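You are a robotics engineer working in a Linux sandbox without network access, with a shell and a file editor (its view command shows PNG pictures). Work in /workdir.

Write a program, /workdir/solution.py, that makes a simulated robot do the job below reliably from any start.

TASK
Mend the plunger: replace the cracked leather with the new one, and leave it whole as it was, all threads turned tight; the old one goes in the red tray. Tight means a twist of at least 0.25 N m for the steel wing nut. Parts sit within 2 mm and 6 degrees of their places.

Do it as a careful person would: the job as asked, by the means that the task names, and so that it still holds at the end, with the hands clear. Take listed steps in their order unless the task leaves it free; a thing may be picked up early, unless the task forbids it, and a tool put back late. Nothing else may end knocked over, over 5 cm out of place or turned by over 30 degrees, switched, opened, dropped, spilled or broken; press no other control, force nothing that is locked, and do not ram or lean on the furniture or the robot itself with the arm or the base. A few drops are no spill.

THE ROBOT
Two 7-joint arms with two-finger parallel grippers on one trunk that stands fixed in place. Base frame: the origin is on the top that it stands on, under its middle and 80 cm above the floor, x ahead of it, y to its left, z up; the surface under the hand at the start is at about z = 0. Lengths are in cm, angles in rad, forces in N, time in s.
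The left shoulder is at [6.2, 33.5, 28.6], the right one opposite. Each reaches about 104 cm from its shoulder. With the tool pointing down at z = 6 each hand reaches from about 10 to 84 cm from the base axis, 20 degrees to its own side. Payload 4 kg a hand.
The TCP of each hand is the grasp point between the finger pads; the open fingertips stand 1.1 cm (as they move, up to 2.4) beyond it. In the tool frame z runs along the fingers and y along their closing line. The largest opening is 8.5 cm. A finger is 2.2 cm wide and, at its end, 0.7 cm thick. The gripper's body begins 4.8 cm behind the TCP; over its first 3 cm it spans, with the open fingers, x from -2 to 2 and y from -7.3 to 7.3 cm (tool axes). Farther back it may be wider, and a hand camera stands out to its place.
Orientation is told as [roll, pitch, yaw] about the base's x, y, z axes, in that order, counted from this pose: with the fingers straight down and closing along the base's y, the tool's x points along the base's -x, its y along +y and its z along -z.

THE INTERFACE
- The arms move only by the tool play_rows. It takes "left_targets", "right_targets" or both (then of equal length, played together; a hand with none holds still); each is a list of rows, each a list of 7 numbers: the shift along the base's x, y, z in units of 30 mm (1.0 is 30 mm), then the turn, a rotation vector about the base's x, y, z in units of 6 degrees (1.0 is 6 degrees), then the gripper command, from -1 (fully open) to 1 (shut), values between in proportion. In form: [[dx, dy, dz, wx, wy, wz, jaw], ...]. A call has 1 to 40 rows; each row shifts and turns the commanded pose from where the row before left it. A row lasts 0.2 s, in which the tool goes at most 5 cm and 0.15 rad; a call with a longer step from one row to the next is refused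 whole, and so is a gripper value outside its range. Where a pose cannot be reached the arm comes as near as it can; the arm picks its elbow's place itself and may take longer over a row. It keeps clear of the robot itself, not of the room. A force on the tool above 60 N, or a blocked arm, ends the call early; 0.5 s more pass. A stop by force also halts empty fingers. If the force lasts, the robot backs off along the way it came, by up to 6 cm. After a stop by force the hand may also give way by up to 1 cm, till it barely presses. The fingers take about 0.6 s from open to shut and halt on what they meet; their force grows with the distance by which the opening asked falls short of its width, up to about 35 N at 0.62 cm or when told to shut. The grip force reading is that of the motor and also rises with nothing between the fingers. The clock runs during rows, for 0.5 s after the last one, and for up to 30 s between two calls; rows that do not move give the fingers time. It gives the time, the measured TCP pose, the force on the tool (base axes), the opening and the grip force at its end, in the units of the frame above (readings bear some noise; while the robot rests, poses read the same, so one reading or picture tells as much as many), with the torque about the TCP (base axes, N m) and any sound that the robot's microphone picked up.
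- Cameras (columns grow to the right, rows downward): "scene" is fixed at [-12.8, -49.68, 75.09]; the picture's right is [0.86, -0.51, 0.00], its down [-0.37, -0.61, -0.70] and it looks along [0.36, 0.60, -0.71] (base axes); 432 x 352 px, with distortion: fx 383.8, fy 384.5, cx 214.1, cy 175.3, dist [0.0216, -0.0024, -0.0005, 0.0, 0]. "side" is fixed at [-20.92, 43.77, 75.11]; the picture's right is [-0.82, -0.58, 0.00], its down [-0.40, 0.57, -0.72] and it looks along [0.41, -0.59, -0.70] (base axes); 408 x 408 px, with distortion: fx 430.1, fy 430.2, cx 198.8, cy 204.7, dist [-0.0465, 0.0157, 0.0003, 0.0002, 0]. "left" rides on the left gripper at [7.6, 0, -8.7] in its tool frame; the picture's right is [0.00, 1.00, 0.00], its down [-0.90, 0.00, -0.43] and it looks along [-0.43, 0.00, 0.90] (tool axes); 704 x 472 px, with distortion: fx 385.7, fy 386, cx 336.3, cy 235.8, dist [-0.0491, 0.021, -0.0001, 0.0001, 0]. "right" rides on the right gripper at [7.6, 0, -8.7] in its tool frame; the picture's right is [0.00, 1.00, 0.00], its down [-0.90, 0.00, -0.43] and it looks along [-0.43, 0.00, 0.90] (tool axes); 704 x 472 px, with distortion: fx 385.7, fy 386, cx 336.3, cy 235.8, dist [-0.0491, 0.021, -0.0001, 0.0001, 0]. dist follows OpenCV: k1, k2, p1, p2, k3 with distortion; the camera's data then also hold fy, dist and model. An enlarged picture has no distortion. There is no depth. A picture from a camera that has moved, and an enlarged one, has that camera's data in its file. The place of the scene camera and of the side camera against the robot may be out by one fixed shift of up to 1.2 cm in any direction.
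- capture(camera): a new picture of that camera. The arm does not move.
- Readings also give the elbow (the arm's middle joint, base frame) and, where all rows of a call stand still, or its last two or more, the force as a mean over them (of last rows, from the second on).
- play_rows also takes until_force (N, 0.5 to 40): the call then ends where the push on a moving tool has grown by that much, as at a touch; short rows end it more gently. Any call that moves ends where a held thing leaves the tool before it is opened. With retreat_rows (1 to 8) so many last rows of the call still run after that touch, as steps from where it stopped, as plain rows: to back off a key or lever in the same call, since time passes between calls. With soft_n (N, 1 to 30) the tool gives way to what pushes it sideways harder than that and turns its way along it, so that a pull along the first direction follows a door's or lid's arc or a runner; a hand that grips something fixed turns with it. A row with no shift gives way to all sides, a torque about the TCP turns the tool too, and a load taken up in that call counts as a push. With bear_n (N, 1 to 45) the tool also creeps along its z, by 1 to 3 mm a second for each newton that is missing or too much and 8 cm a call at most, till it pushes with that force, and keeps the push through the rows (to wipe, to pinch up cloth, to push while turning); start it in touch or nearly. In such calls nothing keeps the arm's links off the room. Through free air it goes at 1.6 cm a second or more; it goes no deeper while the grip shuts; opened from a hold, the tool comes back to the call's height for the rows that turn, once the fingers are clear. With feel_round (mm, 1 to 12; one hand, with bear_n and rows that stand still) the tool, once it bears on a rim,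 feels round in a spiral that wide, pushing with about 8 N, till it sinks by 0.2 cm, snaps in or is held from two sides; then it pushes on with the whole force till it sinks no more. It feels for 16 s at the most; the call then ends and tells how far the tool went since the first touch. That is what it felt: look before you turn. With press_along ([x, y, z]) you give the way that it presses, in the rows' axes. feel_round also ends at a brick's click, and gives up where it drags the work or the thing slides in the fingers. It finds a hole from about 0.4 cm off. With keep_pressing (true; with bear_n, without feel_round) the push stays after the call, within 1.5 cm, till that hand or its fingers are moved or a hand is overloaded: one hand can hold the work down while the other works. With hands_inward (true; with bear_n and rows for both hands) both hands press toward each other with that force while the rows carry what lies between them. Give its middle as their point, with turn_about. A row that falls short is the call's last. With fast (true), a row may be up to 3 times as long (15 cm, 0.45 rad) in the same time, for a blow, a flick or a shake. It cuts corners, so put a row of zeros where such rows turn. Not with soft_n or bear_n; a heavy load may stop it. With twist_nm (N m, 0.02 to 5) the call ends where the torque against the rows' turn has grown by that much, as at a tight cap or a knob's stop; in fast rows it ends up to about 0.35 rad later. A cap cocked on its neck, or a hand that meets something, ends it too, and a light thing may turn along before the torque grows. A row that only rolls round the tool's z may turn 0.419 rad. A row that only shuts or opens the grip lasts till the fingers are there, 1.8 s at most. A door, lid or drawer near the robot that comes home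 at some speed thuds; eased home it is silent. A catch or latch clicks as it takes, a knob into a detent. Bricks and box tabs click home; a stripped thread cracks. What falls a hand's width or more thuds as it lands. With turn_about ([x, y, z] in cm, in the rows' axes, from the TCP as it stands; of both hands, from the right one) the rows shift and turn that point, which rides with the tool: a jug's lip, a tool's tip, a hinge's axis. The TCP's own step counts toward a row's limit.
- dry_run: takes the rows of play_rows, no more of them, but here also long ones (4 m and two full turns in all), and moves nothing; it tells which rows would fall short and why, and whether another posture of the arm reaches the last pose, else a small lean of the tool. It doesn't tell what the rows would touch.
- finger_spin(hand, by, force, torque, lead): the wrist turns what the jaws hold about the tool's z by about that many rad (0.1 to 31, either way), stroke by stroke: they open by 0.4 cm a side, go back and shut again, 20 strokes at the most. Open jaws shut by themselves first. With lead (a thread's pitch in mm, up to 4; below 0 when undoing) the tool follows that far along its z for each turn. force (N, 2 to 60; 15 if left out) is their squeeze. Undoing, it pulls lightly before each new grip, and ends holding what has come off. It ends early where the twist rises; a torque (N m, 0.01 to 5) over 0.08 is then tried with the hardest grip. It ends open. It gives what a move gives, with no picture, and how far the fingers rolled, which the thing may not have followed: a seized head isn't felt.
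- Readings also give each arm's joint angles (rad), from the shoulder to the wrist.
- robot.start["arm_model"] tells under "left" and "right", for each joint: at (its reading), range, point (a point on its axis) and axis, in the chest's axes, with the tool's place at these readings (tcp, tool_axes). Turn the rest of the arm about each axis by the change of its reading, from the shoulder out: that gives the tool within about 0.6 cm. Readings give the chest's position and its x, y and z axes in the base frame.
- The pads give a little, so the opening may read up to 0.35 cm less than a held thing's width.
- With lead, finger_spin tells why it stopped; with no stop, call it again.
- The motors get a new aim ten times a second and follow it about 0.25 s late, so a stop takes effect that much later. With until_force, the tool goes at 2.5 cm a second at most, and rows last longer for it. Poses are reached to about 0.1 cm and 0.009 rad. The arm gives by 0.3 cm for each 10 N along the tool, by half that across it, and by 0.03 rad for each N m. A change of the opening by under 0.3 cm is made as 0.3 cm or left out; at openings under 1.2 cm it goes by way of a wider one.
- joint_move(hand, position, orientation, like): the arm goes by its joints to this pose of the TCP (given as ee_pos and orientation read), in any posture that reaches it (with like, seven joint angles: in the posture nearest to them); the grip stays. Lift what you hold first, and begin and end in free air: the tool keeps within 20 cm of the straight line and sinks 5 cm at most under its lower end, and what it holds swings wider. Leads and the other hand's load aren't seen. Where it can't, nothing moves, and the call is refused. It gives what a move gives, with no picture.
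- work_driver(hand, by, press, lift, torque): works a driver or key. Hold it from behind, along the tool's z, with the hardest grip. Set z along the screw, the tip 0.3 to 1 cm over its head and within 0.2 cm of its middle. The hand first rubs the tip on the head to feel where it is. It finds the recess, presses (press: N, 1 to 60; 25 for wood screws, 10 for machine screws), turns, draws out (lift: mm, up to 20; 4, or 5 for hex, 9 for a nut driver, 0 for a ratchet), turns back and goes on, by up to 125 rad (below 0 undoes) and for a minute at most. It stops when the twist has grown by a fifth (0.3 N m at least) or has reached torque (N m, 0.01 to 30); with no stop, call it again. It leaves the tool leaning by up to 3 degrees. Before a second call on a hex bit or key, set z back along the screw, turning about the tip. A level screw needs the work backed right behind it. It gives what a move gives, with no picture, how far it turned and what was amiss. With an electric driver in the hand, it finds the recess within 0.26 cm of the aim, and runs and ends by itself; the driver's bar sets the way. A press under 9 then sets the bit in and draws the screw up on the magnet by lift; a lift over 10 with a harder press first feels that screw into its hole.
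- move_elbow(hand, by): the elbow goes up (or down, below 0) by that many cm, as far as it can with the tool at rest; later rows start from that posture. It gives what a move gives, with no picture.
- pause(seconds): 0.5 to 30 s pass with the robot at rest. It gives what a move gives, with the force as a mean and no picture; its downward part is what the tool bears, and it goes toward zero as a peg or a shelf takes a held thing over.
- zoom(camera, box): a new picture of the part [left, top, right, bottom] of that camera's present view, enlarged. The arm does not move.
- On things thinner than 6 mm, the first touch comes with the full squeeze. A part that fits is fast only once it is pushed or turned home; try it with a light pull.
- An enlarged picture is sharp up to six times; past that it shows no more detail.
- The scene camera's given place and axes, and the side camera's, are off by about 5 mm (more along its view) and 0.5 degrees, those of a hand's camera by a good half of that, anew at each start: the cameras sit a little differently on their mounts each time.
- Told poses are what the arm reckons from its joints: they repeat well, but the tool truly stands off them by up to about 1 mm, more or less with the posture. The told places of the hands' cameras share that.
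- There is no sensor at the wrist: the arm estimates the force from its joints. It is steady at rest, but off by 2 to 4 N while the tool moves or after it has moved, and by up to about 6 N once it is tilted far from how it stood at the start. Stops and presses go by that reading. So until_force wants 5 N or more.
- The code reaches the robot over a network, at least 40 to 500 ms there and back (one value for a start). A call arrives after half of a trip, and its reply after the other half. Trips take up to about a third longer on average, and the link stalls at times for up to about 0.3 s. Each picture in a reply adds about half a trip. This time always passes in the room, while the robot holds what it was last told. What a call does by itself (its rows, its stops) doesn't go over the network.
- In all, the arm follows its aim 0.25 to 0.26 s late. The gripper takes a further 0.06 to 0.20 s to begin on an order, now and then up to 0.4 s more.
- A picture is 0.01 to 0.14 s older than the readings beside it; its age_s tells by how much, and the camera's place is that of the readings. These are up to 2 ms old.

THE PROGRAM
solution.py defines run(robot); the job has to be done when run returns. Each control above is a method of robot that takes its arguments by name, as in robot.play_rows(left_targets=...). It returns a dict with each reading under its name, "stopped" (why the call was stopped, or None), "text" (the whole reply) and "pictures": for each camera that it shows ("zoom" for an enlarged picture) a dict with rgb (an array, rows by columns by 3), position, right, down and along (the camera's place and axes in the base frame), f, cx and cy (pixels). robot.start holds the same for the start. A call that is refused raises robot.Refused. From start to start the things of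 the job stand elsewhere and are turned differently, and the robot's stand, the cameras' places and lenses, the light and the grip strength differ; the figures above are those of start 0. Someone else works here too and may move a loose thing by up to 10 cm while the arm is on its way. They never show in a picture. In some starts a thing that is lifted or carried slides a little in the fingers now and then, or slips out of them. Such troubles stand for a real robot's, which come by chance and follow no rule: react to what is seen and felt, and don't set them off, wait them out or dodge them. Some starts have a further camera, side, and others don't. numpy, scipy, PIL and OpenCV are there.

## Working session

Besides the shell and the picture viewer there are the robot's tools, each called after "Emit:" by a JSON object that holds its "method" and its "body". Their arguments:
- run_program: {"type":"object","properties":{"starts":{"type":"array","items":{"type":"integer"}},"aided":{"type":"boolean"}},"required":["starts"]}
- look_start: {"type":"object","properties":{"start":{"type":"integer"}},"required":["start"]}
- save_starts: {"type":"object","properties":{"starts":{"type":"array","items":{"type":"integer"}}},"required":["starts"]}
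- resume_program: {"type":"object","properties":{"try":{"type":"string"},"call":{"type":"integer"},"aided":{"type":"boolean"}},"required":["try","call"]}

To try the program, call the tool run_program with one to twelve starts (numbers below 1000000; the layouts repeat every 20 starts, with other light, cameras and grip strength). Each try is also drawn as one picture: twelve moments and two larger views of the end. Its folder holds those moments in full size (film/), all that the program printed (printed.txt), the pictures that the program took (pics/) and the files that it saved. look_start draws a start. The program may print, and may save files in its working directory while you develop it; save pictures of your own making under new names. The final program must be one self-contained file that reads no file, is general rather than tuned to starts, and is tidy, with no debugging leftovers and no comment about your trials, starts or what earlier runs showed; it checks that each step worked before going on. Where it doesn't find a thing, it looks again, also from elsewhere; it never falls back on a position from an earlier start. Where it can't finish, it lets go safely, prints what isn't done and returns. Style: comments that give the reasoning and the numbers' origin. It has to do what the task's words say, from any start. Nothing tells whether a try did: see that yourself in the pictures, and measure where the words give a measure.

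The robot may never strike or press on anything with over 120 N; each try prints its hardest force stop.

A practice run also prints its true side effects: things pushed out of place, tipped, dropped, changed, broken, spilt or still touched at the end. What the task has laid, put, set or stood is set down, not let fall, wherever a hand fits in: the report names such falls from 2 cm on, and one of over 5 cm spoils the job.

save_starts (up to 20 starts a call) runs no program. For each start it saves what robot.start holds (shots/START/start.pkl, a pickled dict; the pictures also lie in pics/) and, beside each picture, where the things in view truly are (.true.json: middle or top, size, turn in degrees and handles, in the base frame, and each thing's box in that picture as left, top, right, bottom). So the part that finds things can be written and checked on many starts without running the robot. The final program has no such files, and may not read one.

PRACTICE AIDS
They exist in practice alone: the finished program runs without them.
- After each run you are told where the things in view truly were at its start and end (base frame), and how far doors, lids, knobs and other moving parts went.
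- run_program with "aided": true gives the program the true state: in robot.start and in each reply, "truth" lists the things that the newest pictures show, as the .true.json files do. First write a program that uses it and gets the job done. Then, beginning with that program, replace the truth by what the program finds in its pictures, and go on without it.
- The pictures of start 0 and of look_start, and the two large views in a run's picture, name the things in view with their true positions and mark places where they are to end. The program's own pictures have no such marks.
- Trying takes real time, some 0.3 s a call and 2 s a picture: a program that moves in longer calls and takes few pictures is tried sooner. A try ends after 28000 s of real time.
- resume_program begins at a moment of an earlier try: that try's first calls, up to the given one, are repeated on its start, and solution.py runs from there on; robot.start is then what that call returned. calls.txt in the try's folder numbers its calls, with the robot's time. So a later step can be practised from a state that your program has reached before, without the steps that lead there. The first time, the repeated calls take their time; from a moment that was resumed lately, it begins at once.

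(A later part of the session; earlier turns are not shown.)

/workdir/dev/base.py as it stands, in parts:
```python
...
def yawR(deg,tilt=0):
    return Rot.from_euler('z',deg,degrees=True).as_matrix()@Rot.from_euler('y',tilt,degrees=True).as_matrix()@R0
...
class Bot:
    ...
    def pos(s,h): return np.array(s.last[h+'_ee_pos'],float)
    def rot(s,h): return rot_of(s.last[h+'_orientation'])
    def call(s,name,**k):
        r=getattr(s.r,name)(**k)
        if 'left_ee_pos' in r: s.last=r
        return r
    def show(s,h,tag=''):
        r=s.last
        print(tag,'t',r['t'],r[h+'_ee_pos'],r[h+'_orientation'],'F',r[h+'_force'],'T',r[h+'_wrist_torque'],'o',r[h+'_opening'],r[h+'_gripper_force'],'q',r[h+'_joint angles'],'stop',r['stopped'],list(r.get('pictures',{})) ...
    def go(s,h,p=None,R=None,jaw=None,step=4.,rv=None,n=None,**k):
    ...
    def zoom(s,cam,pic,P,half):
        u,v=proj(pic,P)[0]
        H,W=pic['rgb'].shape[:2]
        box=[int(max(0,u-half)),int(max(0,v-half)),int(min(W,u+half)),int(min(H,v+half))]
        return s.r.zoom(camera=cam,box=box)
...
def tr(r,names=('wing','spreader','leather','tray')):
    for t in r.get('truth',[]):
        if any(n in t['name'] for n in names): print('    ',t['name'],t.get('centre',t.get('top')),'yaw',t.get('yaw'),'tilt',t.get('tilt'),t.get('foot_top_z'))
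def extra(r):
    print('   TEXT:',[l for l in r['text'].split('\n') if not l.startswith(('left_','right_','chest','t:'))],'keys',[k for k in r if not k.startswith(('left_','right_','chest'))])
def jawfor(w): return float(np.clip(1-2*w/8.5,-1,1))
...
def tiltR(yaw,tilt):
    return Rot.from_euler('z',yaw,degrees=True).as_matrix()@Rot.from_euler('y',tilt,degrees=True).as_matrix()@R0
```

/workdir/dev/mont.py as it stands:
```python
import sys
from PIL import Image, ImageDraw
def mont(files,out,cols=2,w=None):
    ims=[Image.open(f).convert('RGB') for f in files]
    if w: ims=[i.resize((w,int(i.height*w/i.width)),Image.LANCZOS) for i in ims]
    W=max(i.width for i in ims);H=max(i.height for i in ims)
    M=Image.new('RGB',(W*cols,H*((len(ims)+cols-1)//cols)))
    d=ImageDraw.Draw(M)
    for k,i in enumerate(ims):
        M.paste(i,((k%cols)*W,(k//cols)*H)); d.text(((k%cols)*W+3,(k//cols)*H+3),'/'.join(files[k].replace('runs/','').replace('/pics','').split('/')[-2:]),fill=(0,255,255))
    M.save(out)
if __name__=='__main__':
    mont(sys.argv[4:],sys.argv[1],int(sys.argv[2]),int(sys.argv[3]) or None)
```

```bash
cd /workdir; D=$(ls -d runs/* | tail -1); cat $D/printed.txt | sed 's/ stop None \[\]//; s/ q \[[^]]*\]//' | cut -c1-200
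```

```text
go t 1.2 [41.13, 20.4, 42.02] [-0.001, -0.002, 0.0] F [-0.7, 0.5, -2.0] T [-0.08, -0.17, -0.02] o 8.51 0.0
go t 3.1 [35.97, 40.05, 41.96] [0.0, 0.002, 0.804] F [0.1, -0.7, -0.9] T [0.14, 0.02, 0.1] o 8.51 0.0
go t 3.9 [35.79, -11.59, 42.02] [0.0, 0.0, -0.002] F [-0.4, -0.5, -0.7] T [0.01, 0.08, -0.22] o 8.51 0.1
go t 6.8 [24.02, -7.97, 39.96] [0.002, -0.005, -1.569] F [0.9, -1.2, 0.3] T [0.1, 0.06, -0.07] o 8.51 0.0
go t 9.8 [9.01, 2.97, 19.96] [0.0, 0.003, 3.14] F [0.4, 0.2, 1.4] T [-0.13, 0.17, 0.14] o 6.04 0.1
go t 11.5 [8.98, 2.99, 12.21] [0.0, 0.002, -3.142] F [1.1, -0.2, 2.1] T [-0.09, 0.29, -0.03] o 6.04 0.0
 t 13.2 [8.98, 2.97, 12.4] [0.002, 0.0, -3.14] F [0.7, -0.5, 2.8] T [-0.15, 0.28, 0.1] o 4.55 31.5
 t 15.6 [9.03, 2.96, 12.45] [0.001, -0.005, -1.572] F [-1.5, 0.5, -9.4] T [-0.01, -0.02, -0.02] o 4.55 31.5
stroke 0 rise 0.21250000000000036
     steel wing nut [9.0, 3.0, 10.8] yaw 0.0 tilt 0 [9.6, 12.0]
 t 17.1 [9.02, 2.98, 12.35] [0.001, -0.005, -1.572] F [-0.4, -0.7, 0.2] T [-0.01, 0.25, 0.0] o 6.04 0.1
 t 19.7 [9.01, 2.97, 12.24] [0.002, -0.005, 1.568] F [0.2, -1.2, 1.4] T [-0.12, 0.24, 0.12] o 6.04 0.0
 t 21.6 [9.0, 2.94, 12.24] [0.003, -0.004, 1.572] F [-0.9, -2.9, 1.9] T [-0.1, 0.14, 0.08] o 4.55 31.4
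 t 25.0 [9.02, 3.01, 12.37] [0.0, 0.002, -1.562] F [-3.4, 0.9, -11.2] T [-0.11, 0.2, 0.07] o 4.55 30.9
stroke 1 rise 0.057500000000000995
 t 26.4 [9.07, 2.96, 12.32] [0.0, 0.002, -1.571] F [-0.1, -0.1, 0.8] T [-0.13, 0.15, 0.17] o 6.01 0.0
 t 29.1 [8.85, 3.06, 12.36] [0.004, -0.005, 1.569] F [1.1, -1.1, 0.9] T [0.04, 0.27, -0.02] o 6.04 0.0
 t 30.9 [9.0, 3.04, 12.37] [-0.002, -0.002, 1.571] F [-0.3, -0.6, 1.6] T [-0.1, -0.05, 0.03] o 4.55 32.0
 t 34.4 [9.02, 2.94, 12.47] [0.0, -0.006, -1.562] F [-3.9, -4.9, -7.8] T [-0.19, 0.09, 0.0] o 4.55 32.1
stroke 2 rise 0.08250000000000313
 t 35.7 [8.97, 3.1, 12.38] [0.0, -0.005, -1.571] F [1.1, -0.1, 1.1] T [-0.14, 0.2, 0.01] o 6.04 0.1
 t 38.4 [8.87, 3.0, 12.41] [0.003, -0.005, 1.567] F [0.3, 0.0, 1.1] T [-0.31, 0.16, 0.02] o 6.04 0.1
 t 40.2 [9.01, 2.96, 12.42] [0.0, -0.002, 1.574] F [0.6, 0.3, 0.6] T [-0.22, 0.1, 0.02] o 4.55 32.0
 t 43.7 [9.02, 2.97, 12.52] [0.003, 0.0, -1.56] F [-2.7, 2.3, -11.2] T [-0.21, 0.11, -0.03] o 4.55 31.6
stroke 3 rise 0.05750000000000277
 t 45.0 [8.96, 3.04, 12.49] [-0.002, -0.007, -1.569] F [0.9, -0.3, 0.8] T [-0.11, 0.31, 0.01] o 6.01 0.0
 t 47.7 [8.93, 2.88, 12.53] [0.0, -0.003, 1.569] F [0.7, -0.4, 1.7] T [-0.21, 0.17, 0.16] o 6.04 0.0
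 t 49.4 [8.98, 2.93, 12.56] [-0.003, -0.006, 1.571] F [2.5, 1.6, 1.7] T [-0.06, 0.3, 0.09] o 4.55 31.8
 t 52.8 [9.01, 3.0, 12.63] [0.005, 0.001, -1.564] F [0.8, 4.6, -8.8] T [-0.21, -0.18, -0.08] o 4.55 32.4
stroke 4 rise 0.09250000000000469
     steel wing nut [9.0, 3.0, 11.1] yaw 1.0 tilt 0 [9.9, 12.3]
 t 54.3 [8.92, 2.95, 12.57] [0.0, -0.005, -1.573] F [-0.1, 1.2, 1.5] T [-0.25, 0.07, -0.08] o 6.01 0.1
 t 57.2 [9.08, 2.97, 12.54] [0.0, -0.003, 1.574] F [0.3, -1.1, 0.8] T [-0.08, 0.13, 0.08] o 6.04 0.1
 t 59.0 [9.0, 2.99, 12.57] [0.002, -0.003, 1.576] F [-0.4, -0.3, 0.9] T [-0.18, 0.22, 0.15] o 4.55 32.2
 t 62.5 [9.0, 2.96, 12.68] [0.0, 0.0, -1.56] F [-4.0, 1.3, -9.8] T [-0.11, 0.07, 0.03] o 4.55 32.0
stroke 5 rise 0.06750000000000433
 t 63.9 [9.01, 2.95, 12.68] [0.0, 0.0, -1.567] F [0.3, 0.0, 1.1] T [-0.22, 0.11, -0.12] o 6.01 0.1
 t 66.7 [8.98, 3.1, 12.54] [0.0, -0.003, 1.569] F [-0.2, -0.3, 1.2] T [-0.03, 0.03, 0.04] o 6.01 0.1
 t 68.5 [9.0, 3.02, 12.58] [0.004, -0.004, 1.571] F [-2.0, -2.0, 2.0] T [-0.11, 0.1, 0.02] o 4.55 32.1
 t 72.0 [9.01, 2.94, 12.68] [0.0, -0.007, -1.564] F [-2.5, -3.9, -10.1] T [-0.25, 0.17, -0.08] o 4.55 31.5
stroke 6 rise -0.007499999999994955
 t 73.4 [9.07, 3.05, 12.62] [0.0, -0.004, -1.569] F [0.4, -1.2, 1.9] T [0.02, 0.13, -0.09] o 6.01 0.1
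 t 76.1 [8.98, 2.98, 12.69] [-0.002, -0.002, 1.567] F [1.2, -0.2, 0.7] T [0.0, 0.4, -0.04] o 6.01 0.0
 t 77.8 [9.0, 2.99, 12.71] [-0.004, -0.002, 1.567] F [0.8, -0.7, 1.4] T [-0.04, 0.23, -0.05] o 4.55 31.5
 t 81.3 [9.01, 2.94, 12.82] [0.002, -0.004, -1.573] F [1.6, -0.9, -11.7] T [-0.33, 0.14, 0.07] o 4.55 31.3
stroke 7 rise 0.057500000000006324
 t 82.7 [8.94, 3.03, 12.84] [0.002, -0.004, -1.571] F [-0.2, 0.2, 1.1] T [-0.21, 0.01, 0.0] o 6.01 0.1
 t 85.3 [8.99, 2.94, 12.73] [0.002, -0.005, 1.567] F [0.9, 0.0, 0.3] T [-0.1, 0.27, -0.07] o 6.01 0.1
 t 87.0 [9.0, 3.03, 12.77] [0.002, -0.003, 1.567] F [-1.9, 1.2, 0.1] T [0.07, 0.31, 0.07] o 4.55 32.0
 t 90.5 [9.02, 2.94, 12.87] [0.004, -0.005, -1.571] F [-1.4, 0.5, -8.8] T [0.03, 0.1, -0.01] o 4.55 31.8
stroke 8 rise 0.03250000000000597
     steel wing nut [9.0, 3.0, 11.4] yaw 1.0 tilt 0 [10.2, 12.6]
 t 91.9 [9.03, 2.99, 12.83] [-0.001, 0.0, -1.571] F [-0.2, -0.5, 1.5] T [-0.1, 0.08, -0.01] o 6.01 0.0
 t 94.8 [9.0, 3.0, 12.83] [0.0, -0.004, 1.569] F [0.5, -0.4, 0.5] T [-0.07, 0.14, -0.11] o 6.01 0.1
 t 96.1 [8.99, 3.0, 12.86] [0.002, -0.004, 1.571] F [0.6, -0.2, 0.0] T [-0.11, 0.17, -0.03] o 4.55 31.6
 t 99.6 [9.03, 2.98, 12.96] [-0.002, -0.002, -1.57] F [-1.1, 0.9, -12.8] T [-0.26, -0.01, -0.04] o 4.55 31.8
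stroke 9 rise 0.04750000000000831
 t 101.0 [9.02, 3.01, 12.88] [-0.002, -0.002, -1.57] F [0.4, -0.3, 0.3] T [-0.05, 0.28, -0.06] o 6.01 0.1
 t 103.7 [8.99, 3.06, 12.91] [0.0, -0.005, 1.566] F [0.4, 0.0, 1.2] T [-0.08, 0.02, 0.09] o 6.01 0.1
 t 105.5 [9.0, 2.99, 12.93] [0.004, -0.005, 1.568] F [0.0, -0.4, 2.2] T [-0.2, 0.17, -0.13] o 4.55 32.0
 t 108.9 [9.02, 2.95, 13.02] [0.004, -0.002, -1.573] F [-2.9, 0.7, -10.6] T [-0.17, 0.09, -0.04] o 4.55 31.6
stroke 10 rise 0.032500000000007745
 t 110.5 [9.02, 2.95, 13.03] [0.004, -0.002, -1.571] F [0.5, -0.2, 2.2] T [-0.24, 0.09, 0.05] o 6.01 0.1
 t 113.2 [8.97, 3.11, 12.94] [0.002, -0.007, 1.566] F [0.9, -0.8, 1.0] T [0.01, 0.25, -0.05] o 6.01 0.0
 t 115.1 [8.99, 3.05, 12.93] [0.003, -0.005, 1.565] F [1.3, -1.5, 0.4] T [0.08, 0.24, 0.02] o 4.55 31.6
 t 118.5 [9.01, 2.92, 13.01] [0.004, -0.002, -1.565] F [-1.1, -3.3, -9.8] T [-0.08, 0.32, 0.12] o 4.55 31.5
stroke 11 rise -0.05249999999999133
 t 120.1 [9.02, 3.06, 13.02] [0.003, -0.002, -1.574] F [0.8, -0.4, 0.9] T [-0.04, 0.27, -0.01] o 6.01 0.1
 t 123.0 [8.98, 3.0, 13.09] [-0.002, -0.002, 1.566] F [1.0, 0.1, 2.2] T [-0.13, 0.31, -0.02] o 6.01 0.0
 t 124.3 [8.99, 2.99, 13.09] [-0.002, -0.002, 1.568] F [0.8, 0.0, 2.3] T [-0.1, 0.3, 0.03] o 4.59 31.4
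 t 127.8 [9.07, 2.98, 13.51] [0.0, -0.003, -1.573] F [-0.2, -1.2, -0.4] T [0.02, 0.22, -0.05] o 4.59 32.3
stroke 12 rise 0.3725000000000094
     steel wing nut [9.1, 3.0, 12.0] yaw 2.0 tilt 0 [10.8, 13.3]
go t 129.7 [8.99, 2.98, 16.08] [0.0, -0.003, -1.573] F [-0.1, -0.9, -0.1] T [0.0, 0.1, -0.16] o 4.59 31.9
     new leather [10.3, -22.0, 0.9] yaw -166.0 tilt 0 [0.0, 1.7]
     brass spreader [9.0, 3.0, 8.1] yaw -90.0 tilt 0 [6.6, 9.6]
     steel wing nut [9.0, 3.1, 14.5] yaw 2.0 tilt 2 [13.2, 15.8]
     cracked leather [9.0, 3.0, 7.1] yaw -90.0 tilt 0 [6.2, 7.9]
go t 132.8 [9.0, 3.02, 15.92] [0.004, 0.002, -3.136] F [0.1, -1.3, 0.1] T [0.05, 0.19, -0.01] o 4.59 31.9
go t 134.0 [16.0, -6.1, 16.01] [0.002, -0.002, -3.137] F [0.1, 0.0, 0.1] T [-0.27, 0.25, -0.04] o 4.59 31.9
go t 135.4 [15.94, -6.01, 3.99] [0.002, 0.0, -3.138] F [1.0, -0.9, 1.4] T [0.06, 0.23, -0.1] o 4.59 31.6
go t 137.6 [15.94, -5.92, 2.78] [0.0, 0.0, -3.138] F [0.4, -1.2, 2.9] T [0.0, 0.31, -0.01] o 4.59 32.1 stop stopped in row 8 (right hand): the force on the tool changed by as much as was asked; the co
     new leather [10.3, -22.0, 0.9] yaw -166.0 tilt 0 [0.0, 1.7]
     brass spreader [9.0, 3.0, 8.1] yaw -90.0 tilt 0 [6.6, 9.6]
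     steel wing nut [16.0, -5.9, 1.2] yaw -88.0 tilt 2 [0.0, 2.5]
     cracked leather [9.0, 3.0, 7.1] yaw -90.0 tilt 0 [6.2, 7.9]
 t 139.1 [15.94, -5.92, 2.78] [0.0, 0.0, -3.138] F [0.8, -1.0, 2.4] T [-0.03, 0.35, -0.02] o 6.53 0.0
     new leather [10.3, -22.0, 0.9] yaw -166.0 tilt 0 [0.0, 1.7]
     brass spreader [9.0, 3.0, 8.1] yaw -90.0 tilt 0 [6.6, 9.6]
     steel wing nut [16.0, -5.9, 1.2] yaw -88.0 tilt 0 [0.0, 2.4]
     cracked leather [9.0, 3.0, 7.1] yaw -90.0 tilt 0 [6.2, 7.9]
go t 140.7 [16.04, -6.03, 17.04] [-0.002, 0.002, -3.138] F [0.8, -1.2, 0.9] T [-0.02, 0.32, -0.19] o 6.53 0.1
go t 142.0 [8.97, 3.05, 16.99] [0.004, 0.0, -3.14] F [-0.1, -1.5, 1.8] T [0.2, 0.02, 0.0] o 3.99 0.0
     new leather [10.3, -22.0, 0.9] yaw -166.0 tilt 0 [0.0, 1.7]
     brass spreader [9.0, 3.0, 8.1] yaw -90.0 tilt 0 [6.6, 9.6]
     steel wing nut [16.0, -5.9, 1.2] yaw -88.0 tilt 0 [0.0, 2.4]
     cracked leather [9.0, 3.0, 7.1] yaw -90.0 tilt 0 [6.2, 7.9]
go t 143.8 [9.06, 2.95, 10.46] [0.004, 0.0, -3.14] F [0.1, -1.5, 2.6] T [0.14, 0.18, 0.18] o 4.03 0.0
 t 145.1 [9.06, 2.96, 10.49] [0.004, 0.0, -3.14] F [-0.1, -1.2, 2.6] T [0.09, 0.13, 0.12] o 2.61 32.1
     new leather [10.3, -22.0, 0.9] yaw -166.0 tilt 0 [0.0, 1.7]
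     brass spreader [9.0, 3.0, 8.1] yaw -90.0 tilt 0 [6.6, 9.6]
     steel wing nut [16.0, -5.9, 1.2] yaw -88.0 tilt 0 [0.0, 2.4]
     cracked leather [9.0, 3.0, 7.1] yaw -90.0 tilt 0 [6.2, 7.9]
go t 148.5 [8.88, 2.96, 17.02] [0.002, 0.0, -3.14] F [0.2, -1.1, -2.6] T [-0.02, 0.1, -0.1] o 2.61 31.5
     new leather [10.3, -22.0, 0.9] yaw -166.0 tilt 0 [0.0, 1.7]
     brass spreader [8.8, 3.0, 14.6] yaw -90.0 tilt 0 [13.1, 16.1]
     steel wing nut [16.0, -5.9, 1.2] yaw -88.0 tilt 0 [0.0, 2.4]
     cracked leather [9.0, 3.0, 7.1] yaw -90.0 tilt 0 [6.2, 7.9]
go t 149.8 [17.1, 5.97, 16.95] [0.003, -0.004, -3.14] F [-0.6, -1.1, -2.0] T [0.01, -0.04, -0.01] o 2.61 31.9
go t 151.2 [16.94, 5.91, 4.98] [0.004, 0.0, -3.138] F [0.3, -0.5, -0.3] T [-0.13, 0.04, -0.02] o 2.61 31.3
go t 153.3 [17.08, 6.02, 3.9] [0.004, 0.0, -3.14] F [-1.1, -0.3, 0.9] T [-0.04, -0.1, 0.12] o 2.61 31.9 stop stopped in row 8 (right hand): the force on the tool changed by as much as was asked; the c
 t 154.5 [17.0, 6.11, 3.89] [0.004, 0.0, -3.14] F [-0.4, -0.1, 2.1] T [0.02, 0.0, 0.09] o 4.55 0.1
     new leather [10.3, -22.0, 0.9] yaw -166.0 tilt 0 [0.0, 1.7]
     brass spreader [17.0, 6.1, 1.5] yaw -90.0 tilt 0 [0.0, 3.0]
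     steel wing nut [16.0, -5.9, 1.2] yaw -88.0 tilt 0 [0.0, 2.4]
     cracked leather [9.0, 3.0, 7.1] yaw -90.0 tilt 0 [6.2, 7.9]
go t 156.2 [17.04, 5.97, 17.05] [0.002, 0.0, -3.14] F [0.7, -0.8, 0.3] T [-0.11, 0.29, 0.01] o 4.55 0.1
go t 157.4 [9.01, 2.96, 16.97] [0.0, 0.003, -3.14] F [2.5, -0.8, 1.3] T [0.0, 0.55, -0.09] o 7.56 0.1
     new leather [10.3, -22.0, 0.9] yaw -166.0 tilt 0 [0.0, 1.7]
     brass spreader [17.0, 6.1, 1.5] yaw -90.0 tilt 0 [0.0, 3.0]
     steel wing nut [16.0, -5.9, 1.2] yaw -88.0 tilt 0 [0.0, 2.4]
     cracked leather [9.0, 3.0, 7.1] yaw -90.0 tilt 0 [6.2, 7.9]
go t 159.3 [8.97, 2.99, 8.4] [0.002, -0.002, -3.14] F [0.5, -0.4, 2.9] T [-0.05, 0.31, 0.0] o 7.56 0.1
 t 161.2 [8.97, 3.01, 8.5] [0.0, 0.0, 3.14] F [1.2, -0.9, 4.6] T [-0.2, 0.35, -0.01] o 5.12 30.5
     new leather [10.3, -22.0, 0.9] yaw -166.0 tilt 0 [0.0, 1.7]
     brass spreader [17.0, 6.1, 1.5] yaw -90.0 tilt 0 [0.0, 3.0]
     steel wing nut [16.0, -5.9, 1.2] yaw -88.0 tilt 0 [0.0, 2.4]
     cracked leather [9.0, 3.0, 7.1] yaw -90.0 tilt 0 [6.2, 7.9]
go t 164.6 [9.01, 3.05, 14.93] [0.0, 0.0, 3.14] F [0.1, -1.4, 0.3] T [0.08, 0.06, -0.1] o 5.12 30.8
     new leather [10.3, -22.0, 0.9] yaw -166.0 tilt 0 [0.0, 1.7]
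     brass spreader [17.0, 6.1, 1.5] yaw -90.0 tilt 0 [0.0, 3.0]
     steel wing nut [16.0, -5.9, 1.2] yaw -88.0 tilt 0 [0.0, 2.4]
     cracked leather [9.0, 3.1, 13.5] yaw -90.0 tilt 0 [12.6, 14.3]
go t 166.3 [7.5, 18.0, 15.0] [0.0, 0.0, 3.14] F [-0.2, -1.5, 1.7] T [0.12, -0.07, 0.05] o 5.12 31.0
go t 167.4 [7.48, 18.02, 4.01] [-0.002, 0.0, 3.142] F [0.2, -0.9, 0.6] T [-0.01, -0.07, 0.08] o 5.12 29.8
go t 169.9 [7.52, 18.02, 2.7] [0.0, 0.0, 3.14] F [0.1, -0.6, 2.2] T [-0.23, 0.13, 0.12] o 5.12 30.5 stop stopped in row 10 (right hand): the force on the tool changed by as much as was asked; the comm
 t 171.3 [7.52, 18.02, 2.69] [0.0, 0.0, 3.14] F [0.1, -0.3, 1.8] T [-0.24, 0.13, 0.12] o 6.8 0.0
     new leather [10.3, -22.0, 0.9] yaw -166.0 tilt 0 [0.0, 1.7]
     brass spreader [17.0, 6.1, 1.5] yaw -90.0 tilt 0 [0.0, 3.0]
     steel wing nut [16.0, -5.9, 1.2] yaw -88.0 tilt 0 [0.0, 2.4]
     cracked leather [7.5, 18.0, 1.3] yaw -90.0 tilt 0 [0.4, 2.1]
go t 172.8 [7.47, 17.99, 17.06] [0.0, 0.0, 3.14] F [0.1, -0.7, 0.4] T [-0.08, 0.15, -0.19] o 6.8 0.1
go t 174.4 [9.03, 2.98, 16.95] [-0.002, 0.0, 3.14] F [0.5, 0.8, 1.6] T [-0.14, 0.09, 0.05] o 7.49 0.0
     new leather [10.3, -22.0, 0.9] yaw -166.0 tilt 0 [0.0, 1.7]
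     brass spreader [17.0, 6.1, 1.5] yaw -90.0 tilt 0 [0.0, 3.0]
     steel wing nut [16.0, -5.9, 1.2] yaw -88.0 tilt 0 [0.0, 2.4]
     cracked leather [7.5, 18.0, 1.3] yaw -90.0 tilt 0 [0.4, 2.1]
```

```bash
cd /workdir; D=runs/007_start2; python dev/mont.py /tmp/a.png 3 600 $(ls $D/pics/*zoom.png); tail -3 $D/calls.txt
```

```text
108 174.4 s play_rows
109 174.4 s capture
110 174.5 s zoom
```

View /tmp/a.png

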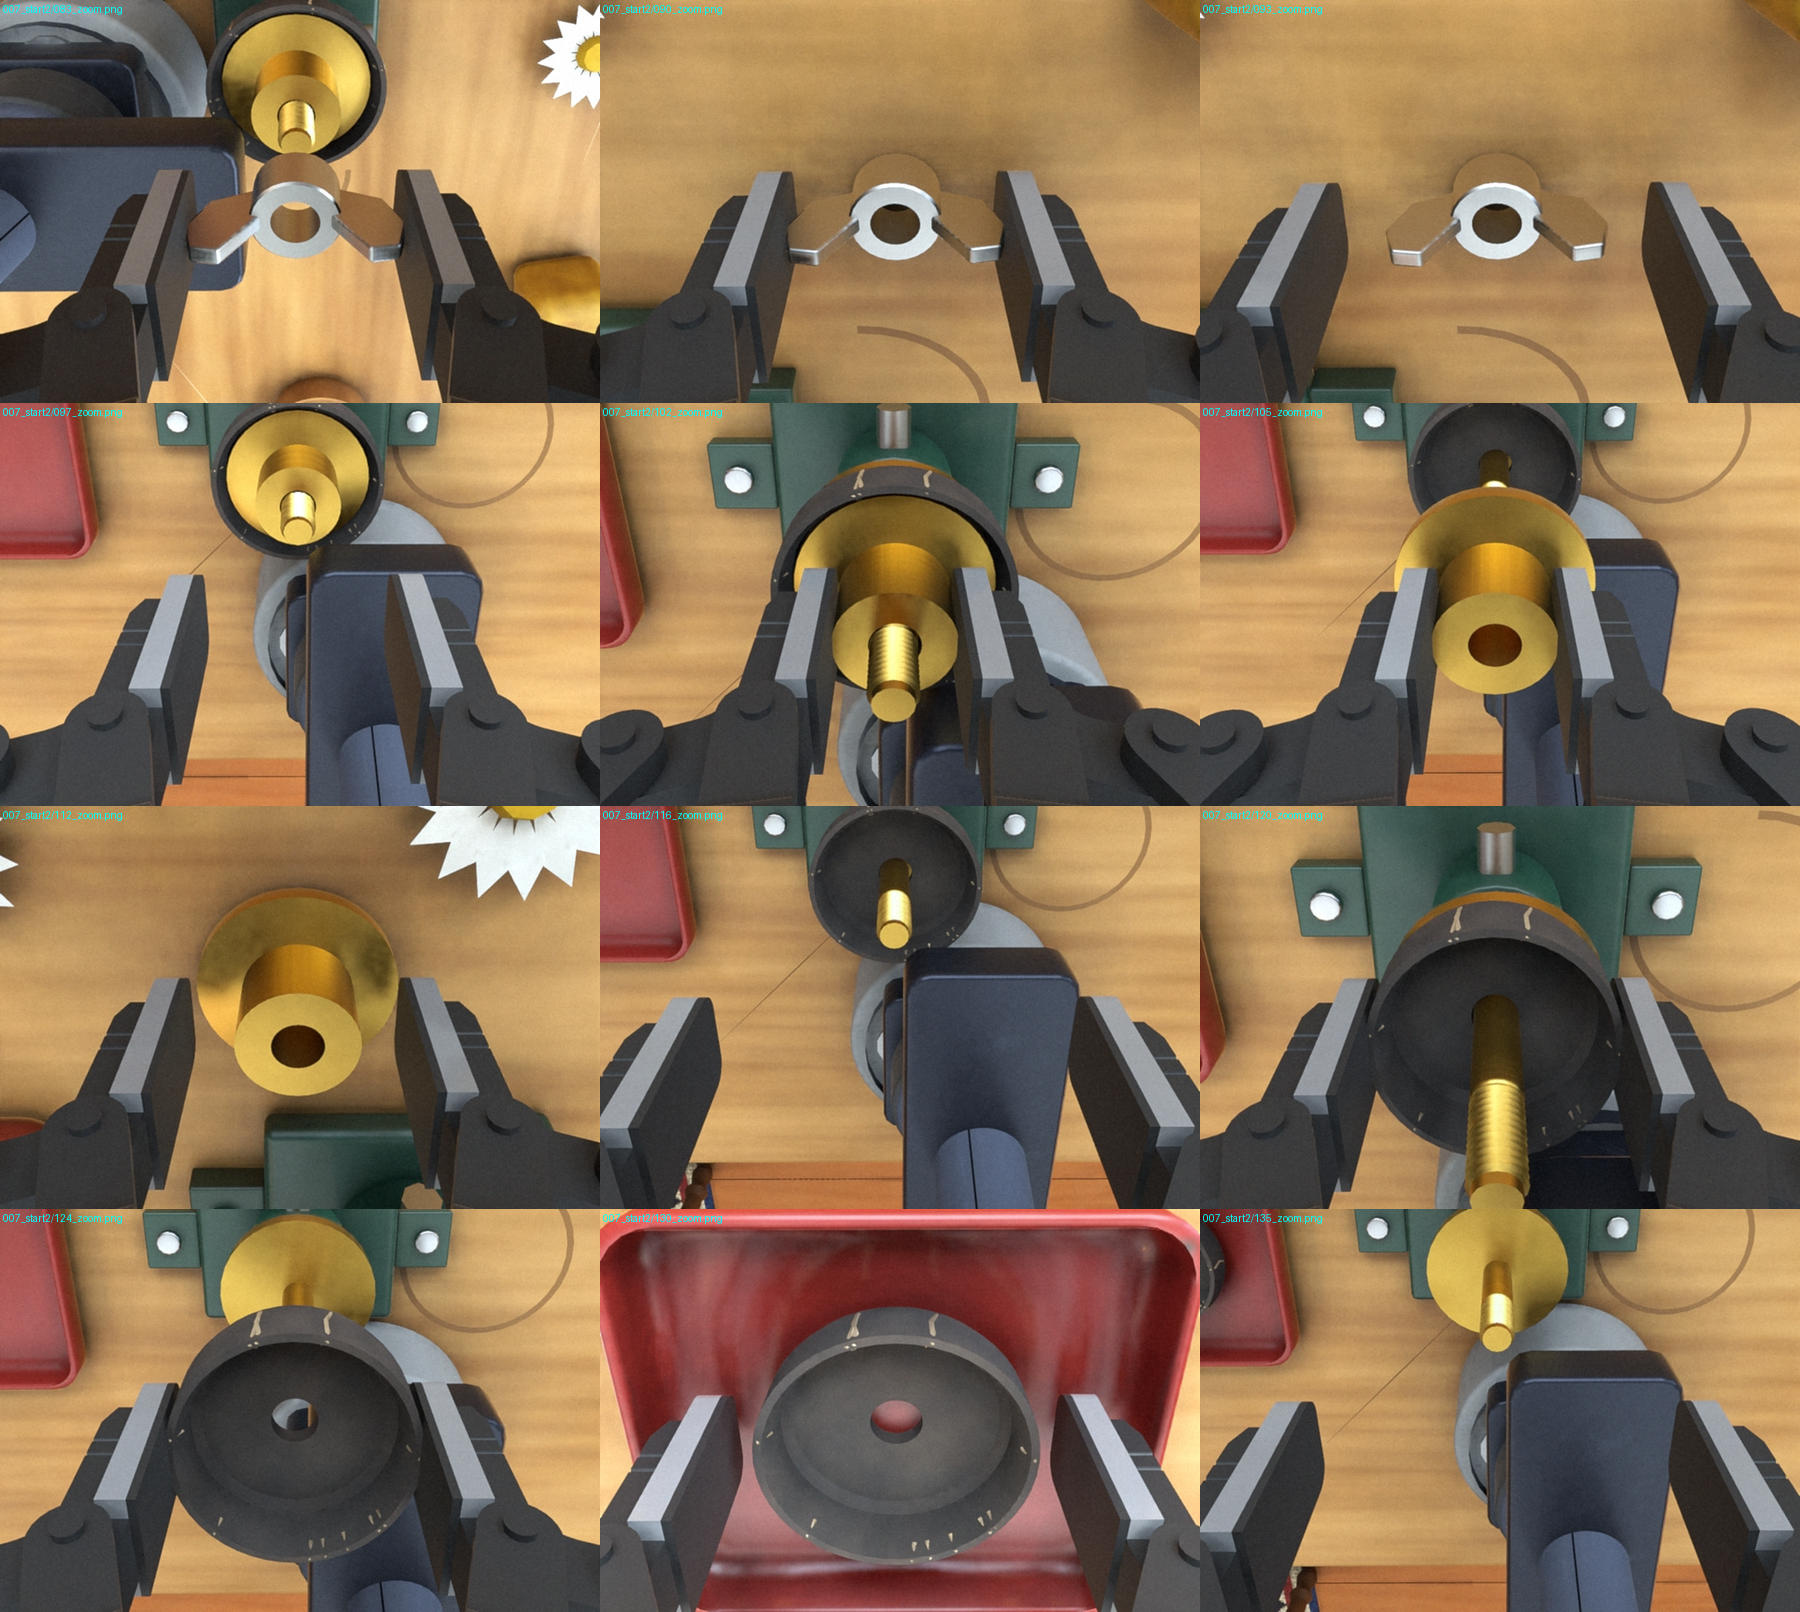

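```bash
cd /workdir; cat >> dev/base.py <<'E'
def tip(w): return np.sqrt(5.715**2-(w/2-.56)**2)-3.28
Z=np.array([0,0,1.]); H='right'
def helpers(robot,b):
    def look(names=('wing','spreader','leather'),zoom=True):
        r=robot.capture(camera='right'); tr(r,names)
        if zoom: b.zoom('right',r['pictures']['right'],b.pos('right')+b.rot(H)[:,2]*2,130)
        return r
    def rows(rs,**k):
        r=b.call('play_rows',right_targets=[[*(float(x)/3 for x in q[:3]),0,0,float(q[3])/6,float(q[4])] for q in rs],**k); b.jaw[H]=rs[-1][4]; b.show(H); return r
    def grip(w): return rows([[0,0,0,0,jawfor(w)]]*2)
    return look,rows,grip
E
cat dev/base.py > solution.py; cat >> solution.py <<'E'
def run(robot):
    b=Bot(robot); look,rows,grip=helpers(robot,b)
    b.last=robot.pause(seconds=.5); b.jaw[H]=jawfor(7.5)
    P=np.array([9,3,0.]); NL=np.array([10.3,-22,0]); A=np.array([16,-5.9,0]); B=np.array([17,6.1,0])
    R=tiltR(69,28); off=Z*1.25-R[:,2]*(tip(5.7)-.65)
    b.go(H,[14,-8,22],yawR(100)); b.go(H,NL+off+Z*9,R); look()
    b.go(H,NL+off,R,step=1); b.go(H,NL+off,R); look(); grip(5.3); look()
    b.go(H,NL+off+Z*14,step=2); look(('new',))
    R=tiltR(69,28)
    b.go(H,P+off+Z*12.5,R); b.go(H,P+off+Z*12.,R);look(('new',))
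    b.go(H,P+off+Z*5.5,step=.25,until_force=8); look(('new',))
    grip(7); look(('new',)); b.go(H,b.pos(H)+Z*8)
    b.go(H,B+Z*17,yawR(180),jaw=jawfor(4.5)); look(('spreader',));b.go(H,B+Z*3.8,step=2);b.go(H,B+Z*3.8); grip(0); b.go(H,B+Z*16.5,step=2); b.go(H,P+Z*16); b.go(H,P+Z*15.7); look(('spreader',))
    b.go(H,P+Z*9.5,step=.25,until_force=8); look(('spreader','new')); grip(4.5); look(('spreader','new')); b.go(H,P+Z*17)
    b.go(H,A+Z*17,yawR(182),jaw=jawfor(6)); look(('wing',));b.go(H,A+Z*2.55,step=2);b.go(H,A+Z*2.55); grip(0); b.go(H,A+Z*15,step=2); b.go(H,P+Z*15,yawR(270)); b.go(H,P+Z*14.3); look(('wing',))
    b.go(H,P+Z*12,step=.1,until_force=6); look(('wing',))
    z=b.pos(H)[2]
    for k in range(20):
        r=rows([[0,0,-.075/8,-22.5,1]]*8+[[0,0,0,0,1]]*2,twist_nm=.35); extra(r)
        tr(robot.capture(camera='right'),('wing',))
        if r['stopped']: break
        if k<3:
            rows([[0,0,.2,0,1]]*2+[[0,0,0,0,1]]*2); tr(robot.capture(camera='right'),('wing',)); rows([[0,0,-.2,0,1]]*2)
        z-=.075
        grip(6)
        d=(P+Z*z-b.pos(H))/8
        yaw=np.degrees(b.last['right_orientation'][2])%360
        rows([[*d,(270-yaw)/8,jawfor(6)]]*8)
        grip(0)
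    look()
    b.call('pause',seconds=1); b.show(H)
E
```

```text
(no output)
```

Emit:
{"method": "resume_program", "body": {"try": "007_start2", "call": 110, "aided": true}}

```text
start 2: the program ran to its end; ended at 289 s after 92 calls; force stops 0; side effects: bucket nut is still touched; picture: runs/008_start2/film.png
truly, at the start (base frame, cm): new leather middle [10.3, -22.0, 0.9], turned -166.0 degrees; brass spreader middle [9.0, 3.0, 8.1], turned -90.0 degrees; steel wing nut middle [9.0, 3.0, 10.8], turned -90.0 degrees; cracked leather middle [9.0, 3.0, 7.1], turned -90.0 degrees; scrap tray top [7.5, 18.0, 0.4], turned -90.0 degrees; flower press crank middle [38.1, 11.0, 28.4], turned to 0.0 degrees (shut 0.0, open 1800.0); flower press platen middle [44.0, 11.0, 11.5], slid to 0.0 (shut 0.0, open 8.6); walnut middle [41.0, 35.0, 1.4], turned 110.0 degrees; daisy head middle [24.0, 21.0, 0.7], turned -90.0 degrees; daisy head middle [26.5, 9.5, 0.7], turned -10.0 degrees; walnut middle [41.0, 42.0, 1.4], turned 70.0 degrees; daisy head middle [20.5, 14.5, 0.7], turned -50.0 degrees; kernel dish middle [26.0, 40.0, 2.1], turned -90.0 degrees; 20 gram weight middle [36.0, -18.0, 1.0], turned -90.0 degrees; beeswax block middle [23.0, -13.0, 1.9], turned -80.0 degrees; 20 gram weight middle [36.0, -23.5, 1.0], turned -90.0 degrees
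truly, at the end (base frame, cm): new leather middle [9.0, 3.0, 7.1], turned -167.0 degrees; brass spreader middle [9.0, 3.1, 8.1], turned -90.0 degrees; steel wing nut middle [9.0, 3.0, 11.3], turned -149.0 degrees; cracked leather middle [7.5, 18.0, 1.3], turned -90.0 degrees; scrap tray top [7.5, 18.0, 0.4], turned -90.0 degrees; daisy head middle [22.0, 1.5, 0.7], turned 30.0 degrees; red tray middle [7.5, 18.0, 0.9], turned -90.0 degrees; daisy head middle [20.5, 14.5, 0.7], turned -50.0 degrees; daisy head middle [26.5, 9.5, 0.7], turned -10.0 degrees; beeswax block middle [23.0, -13.0, 1.9], turned -80.0 degrees; daisy head middle [24.0, 21.0, 0.7], turned -90.0 degrees; flower press crank middle [38.1, 11.0, 28.4], turned to 0.0 degrees (shut 0.0, open 1800.0); olive soap cake middle [23.0, -24.0, 2.0], turned -98.0 degrees; flower press platen middle [44.0, 11.0, 11.5], slid to 0.0 (shut 0.0, open 8.6); 20 gram weight middle [36.0, -18.0, 1.0], turned -90.0 degrees; 20 gram weight middle [36.0, -23.5, 1.0], turned -90.0 degrees
truly, parts that move: flower press crank turns from 0 (shut) to 1800 (open) degrees: 0 at the start, 0 to 0 on the way, 0 at the end; flower press platen slides from 0 (shut) to 86 (open) mm: 0 at the start, 0 to 0 on the way, 0 at the end
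.06] [0.002, 0.004, 1.569] F [0.5, -0.3, 2.0] T [-0.17, 0.2, -0.02] o 6.04 0.1 q [2.377, 0.757, 1.401, 2.079, -0.862, 1.103, -2.121] stop None []
 t 269.6 [9.07, 3.36, 13.08] [-0.002, 0.0, -1.561] F [0.9, -0.2, -0.1] T [-0.15, 0.2, 0.04] o 6.04 0.2 q [0.81, 0.583, -0.958, 2.014, 0.627, 0.869, -0.536] stop None []
 t 271.2 [9.01, 3.21, 13.02] [0.002, 0.0, -1.56] F [1.0, -0.3, 0.2] T [-0.18, 0.4, -0.01] o 4.59 31.4 q [0.815, 0.579, -0.953, 2.019, 0.627, 0.866, -0.541] stop None []
 t 274.4 [9.01, 2.79, 12.94] [0.002, 0.007, 1.573] F [0.7, -12.6, 3.7] T [-0.31, 0.21, 0.12] o 4.55 31.6 q [2.368, 0.74, 1.375, 2.079, -0.845, 1.082, -2.136] stop None []
   TEXT: ["right joints allow a turn about the tool's z of: [0.0, -6.283]"] keys ['stopped', 'text', 't', "right joints allow a turn about the tool's z of", 'truth', 'pictures']
     steel wing nut [9.0, 3.0, 11.4] yaw -1.0 tilt 0 [10.2, 12.6]
 t 276.5 [9.01, 2.8, 12.94] [0.002, 0.005, 1.571] F [0.4, -0.2, 1.6] T [-0.16, 0.13, 0.03] o 6.04 0.1 q [2.368, 0.738, 1.374, 2.08, -0.845, 1.08, -2.138] stop None []
 t 279.3 [9.03, 3.53, 12.92] [-0.002, 0.0, -1.562] F [0.3, 0.8, 1.6] T [-0.28, 0.2, -0.02] o 6.04 0.0 q [0.798, 0.606, -0.988, 2.011, 0.66, 0.883, -0.569] stop None []
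 t 281.1 [9.02, 3.5, 12.96] [-0.002, 0.002, -1.562] F [-0.2, -0.2, 1.2] T [-0.01, 0.09, -0.14] o 4.59 31.8 q [0.798, 0.602, -0.988, 2.012, 0.658, 0.881, -0.569] stop None []
 t 287.1 [9.5, 3.78, 12.99] [-0.009, -0.007, 1.566] F [-0.8, -1.2, 0.9] T [-0.18, -0.08, -0.09] o 3.04 31.6 q [2.356, 0.752, 1.372, 2.059, -0.857, 1.079, -2.14] stop stopped in row 10 (right hand): the held thing left the tool; the commanded pose is now the measured one []
   TEXT: ["right joints allow a turn about the tool's z of: [0.0, -6.283]", 'stopped in row 10 (right hand): the held thing left the tool; the commanded pose is now the measured one'] keys ['stopped', 'text', 't', "right joints allow a turn about the tool's z of", 'stopped in row 10 (right hand)', 'truth', 'pictures']
     steel wing nut [9.0, 3.0, 11.3] yaw -149.0 tilt 0 [10.1, 12.5]
     new leather [9.0, 3.0, 7.1] yaw -167.0 tilt 0 [6.2, 7.9]
     brass spreader [9.0, 3.1, 8.1] yaw -90.0 tilt 0 [6.6, 9.6]
     steel wing nut [9.0, 3.0, 11.3] yaw -149.0 tilt 0 [10.1, 12.5]
     cracked leather [7.5, 18.0, 1.3] yaw -90.0 tilt 0 [0.4, 2.1]
 t 289.0 [9.49, 3.78, 12.98] [-0.009, -0.006, 1.567] F [-0.8, 0.1, 1.3] T [-0.19, -0.1, -0.1] o 3.04 31.8 q [2.354, 0.752, 1.37, 2.059, -0.855, 1.08, -2.14] stop None []
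```

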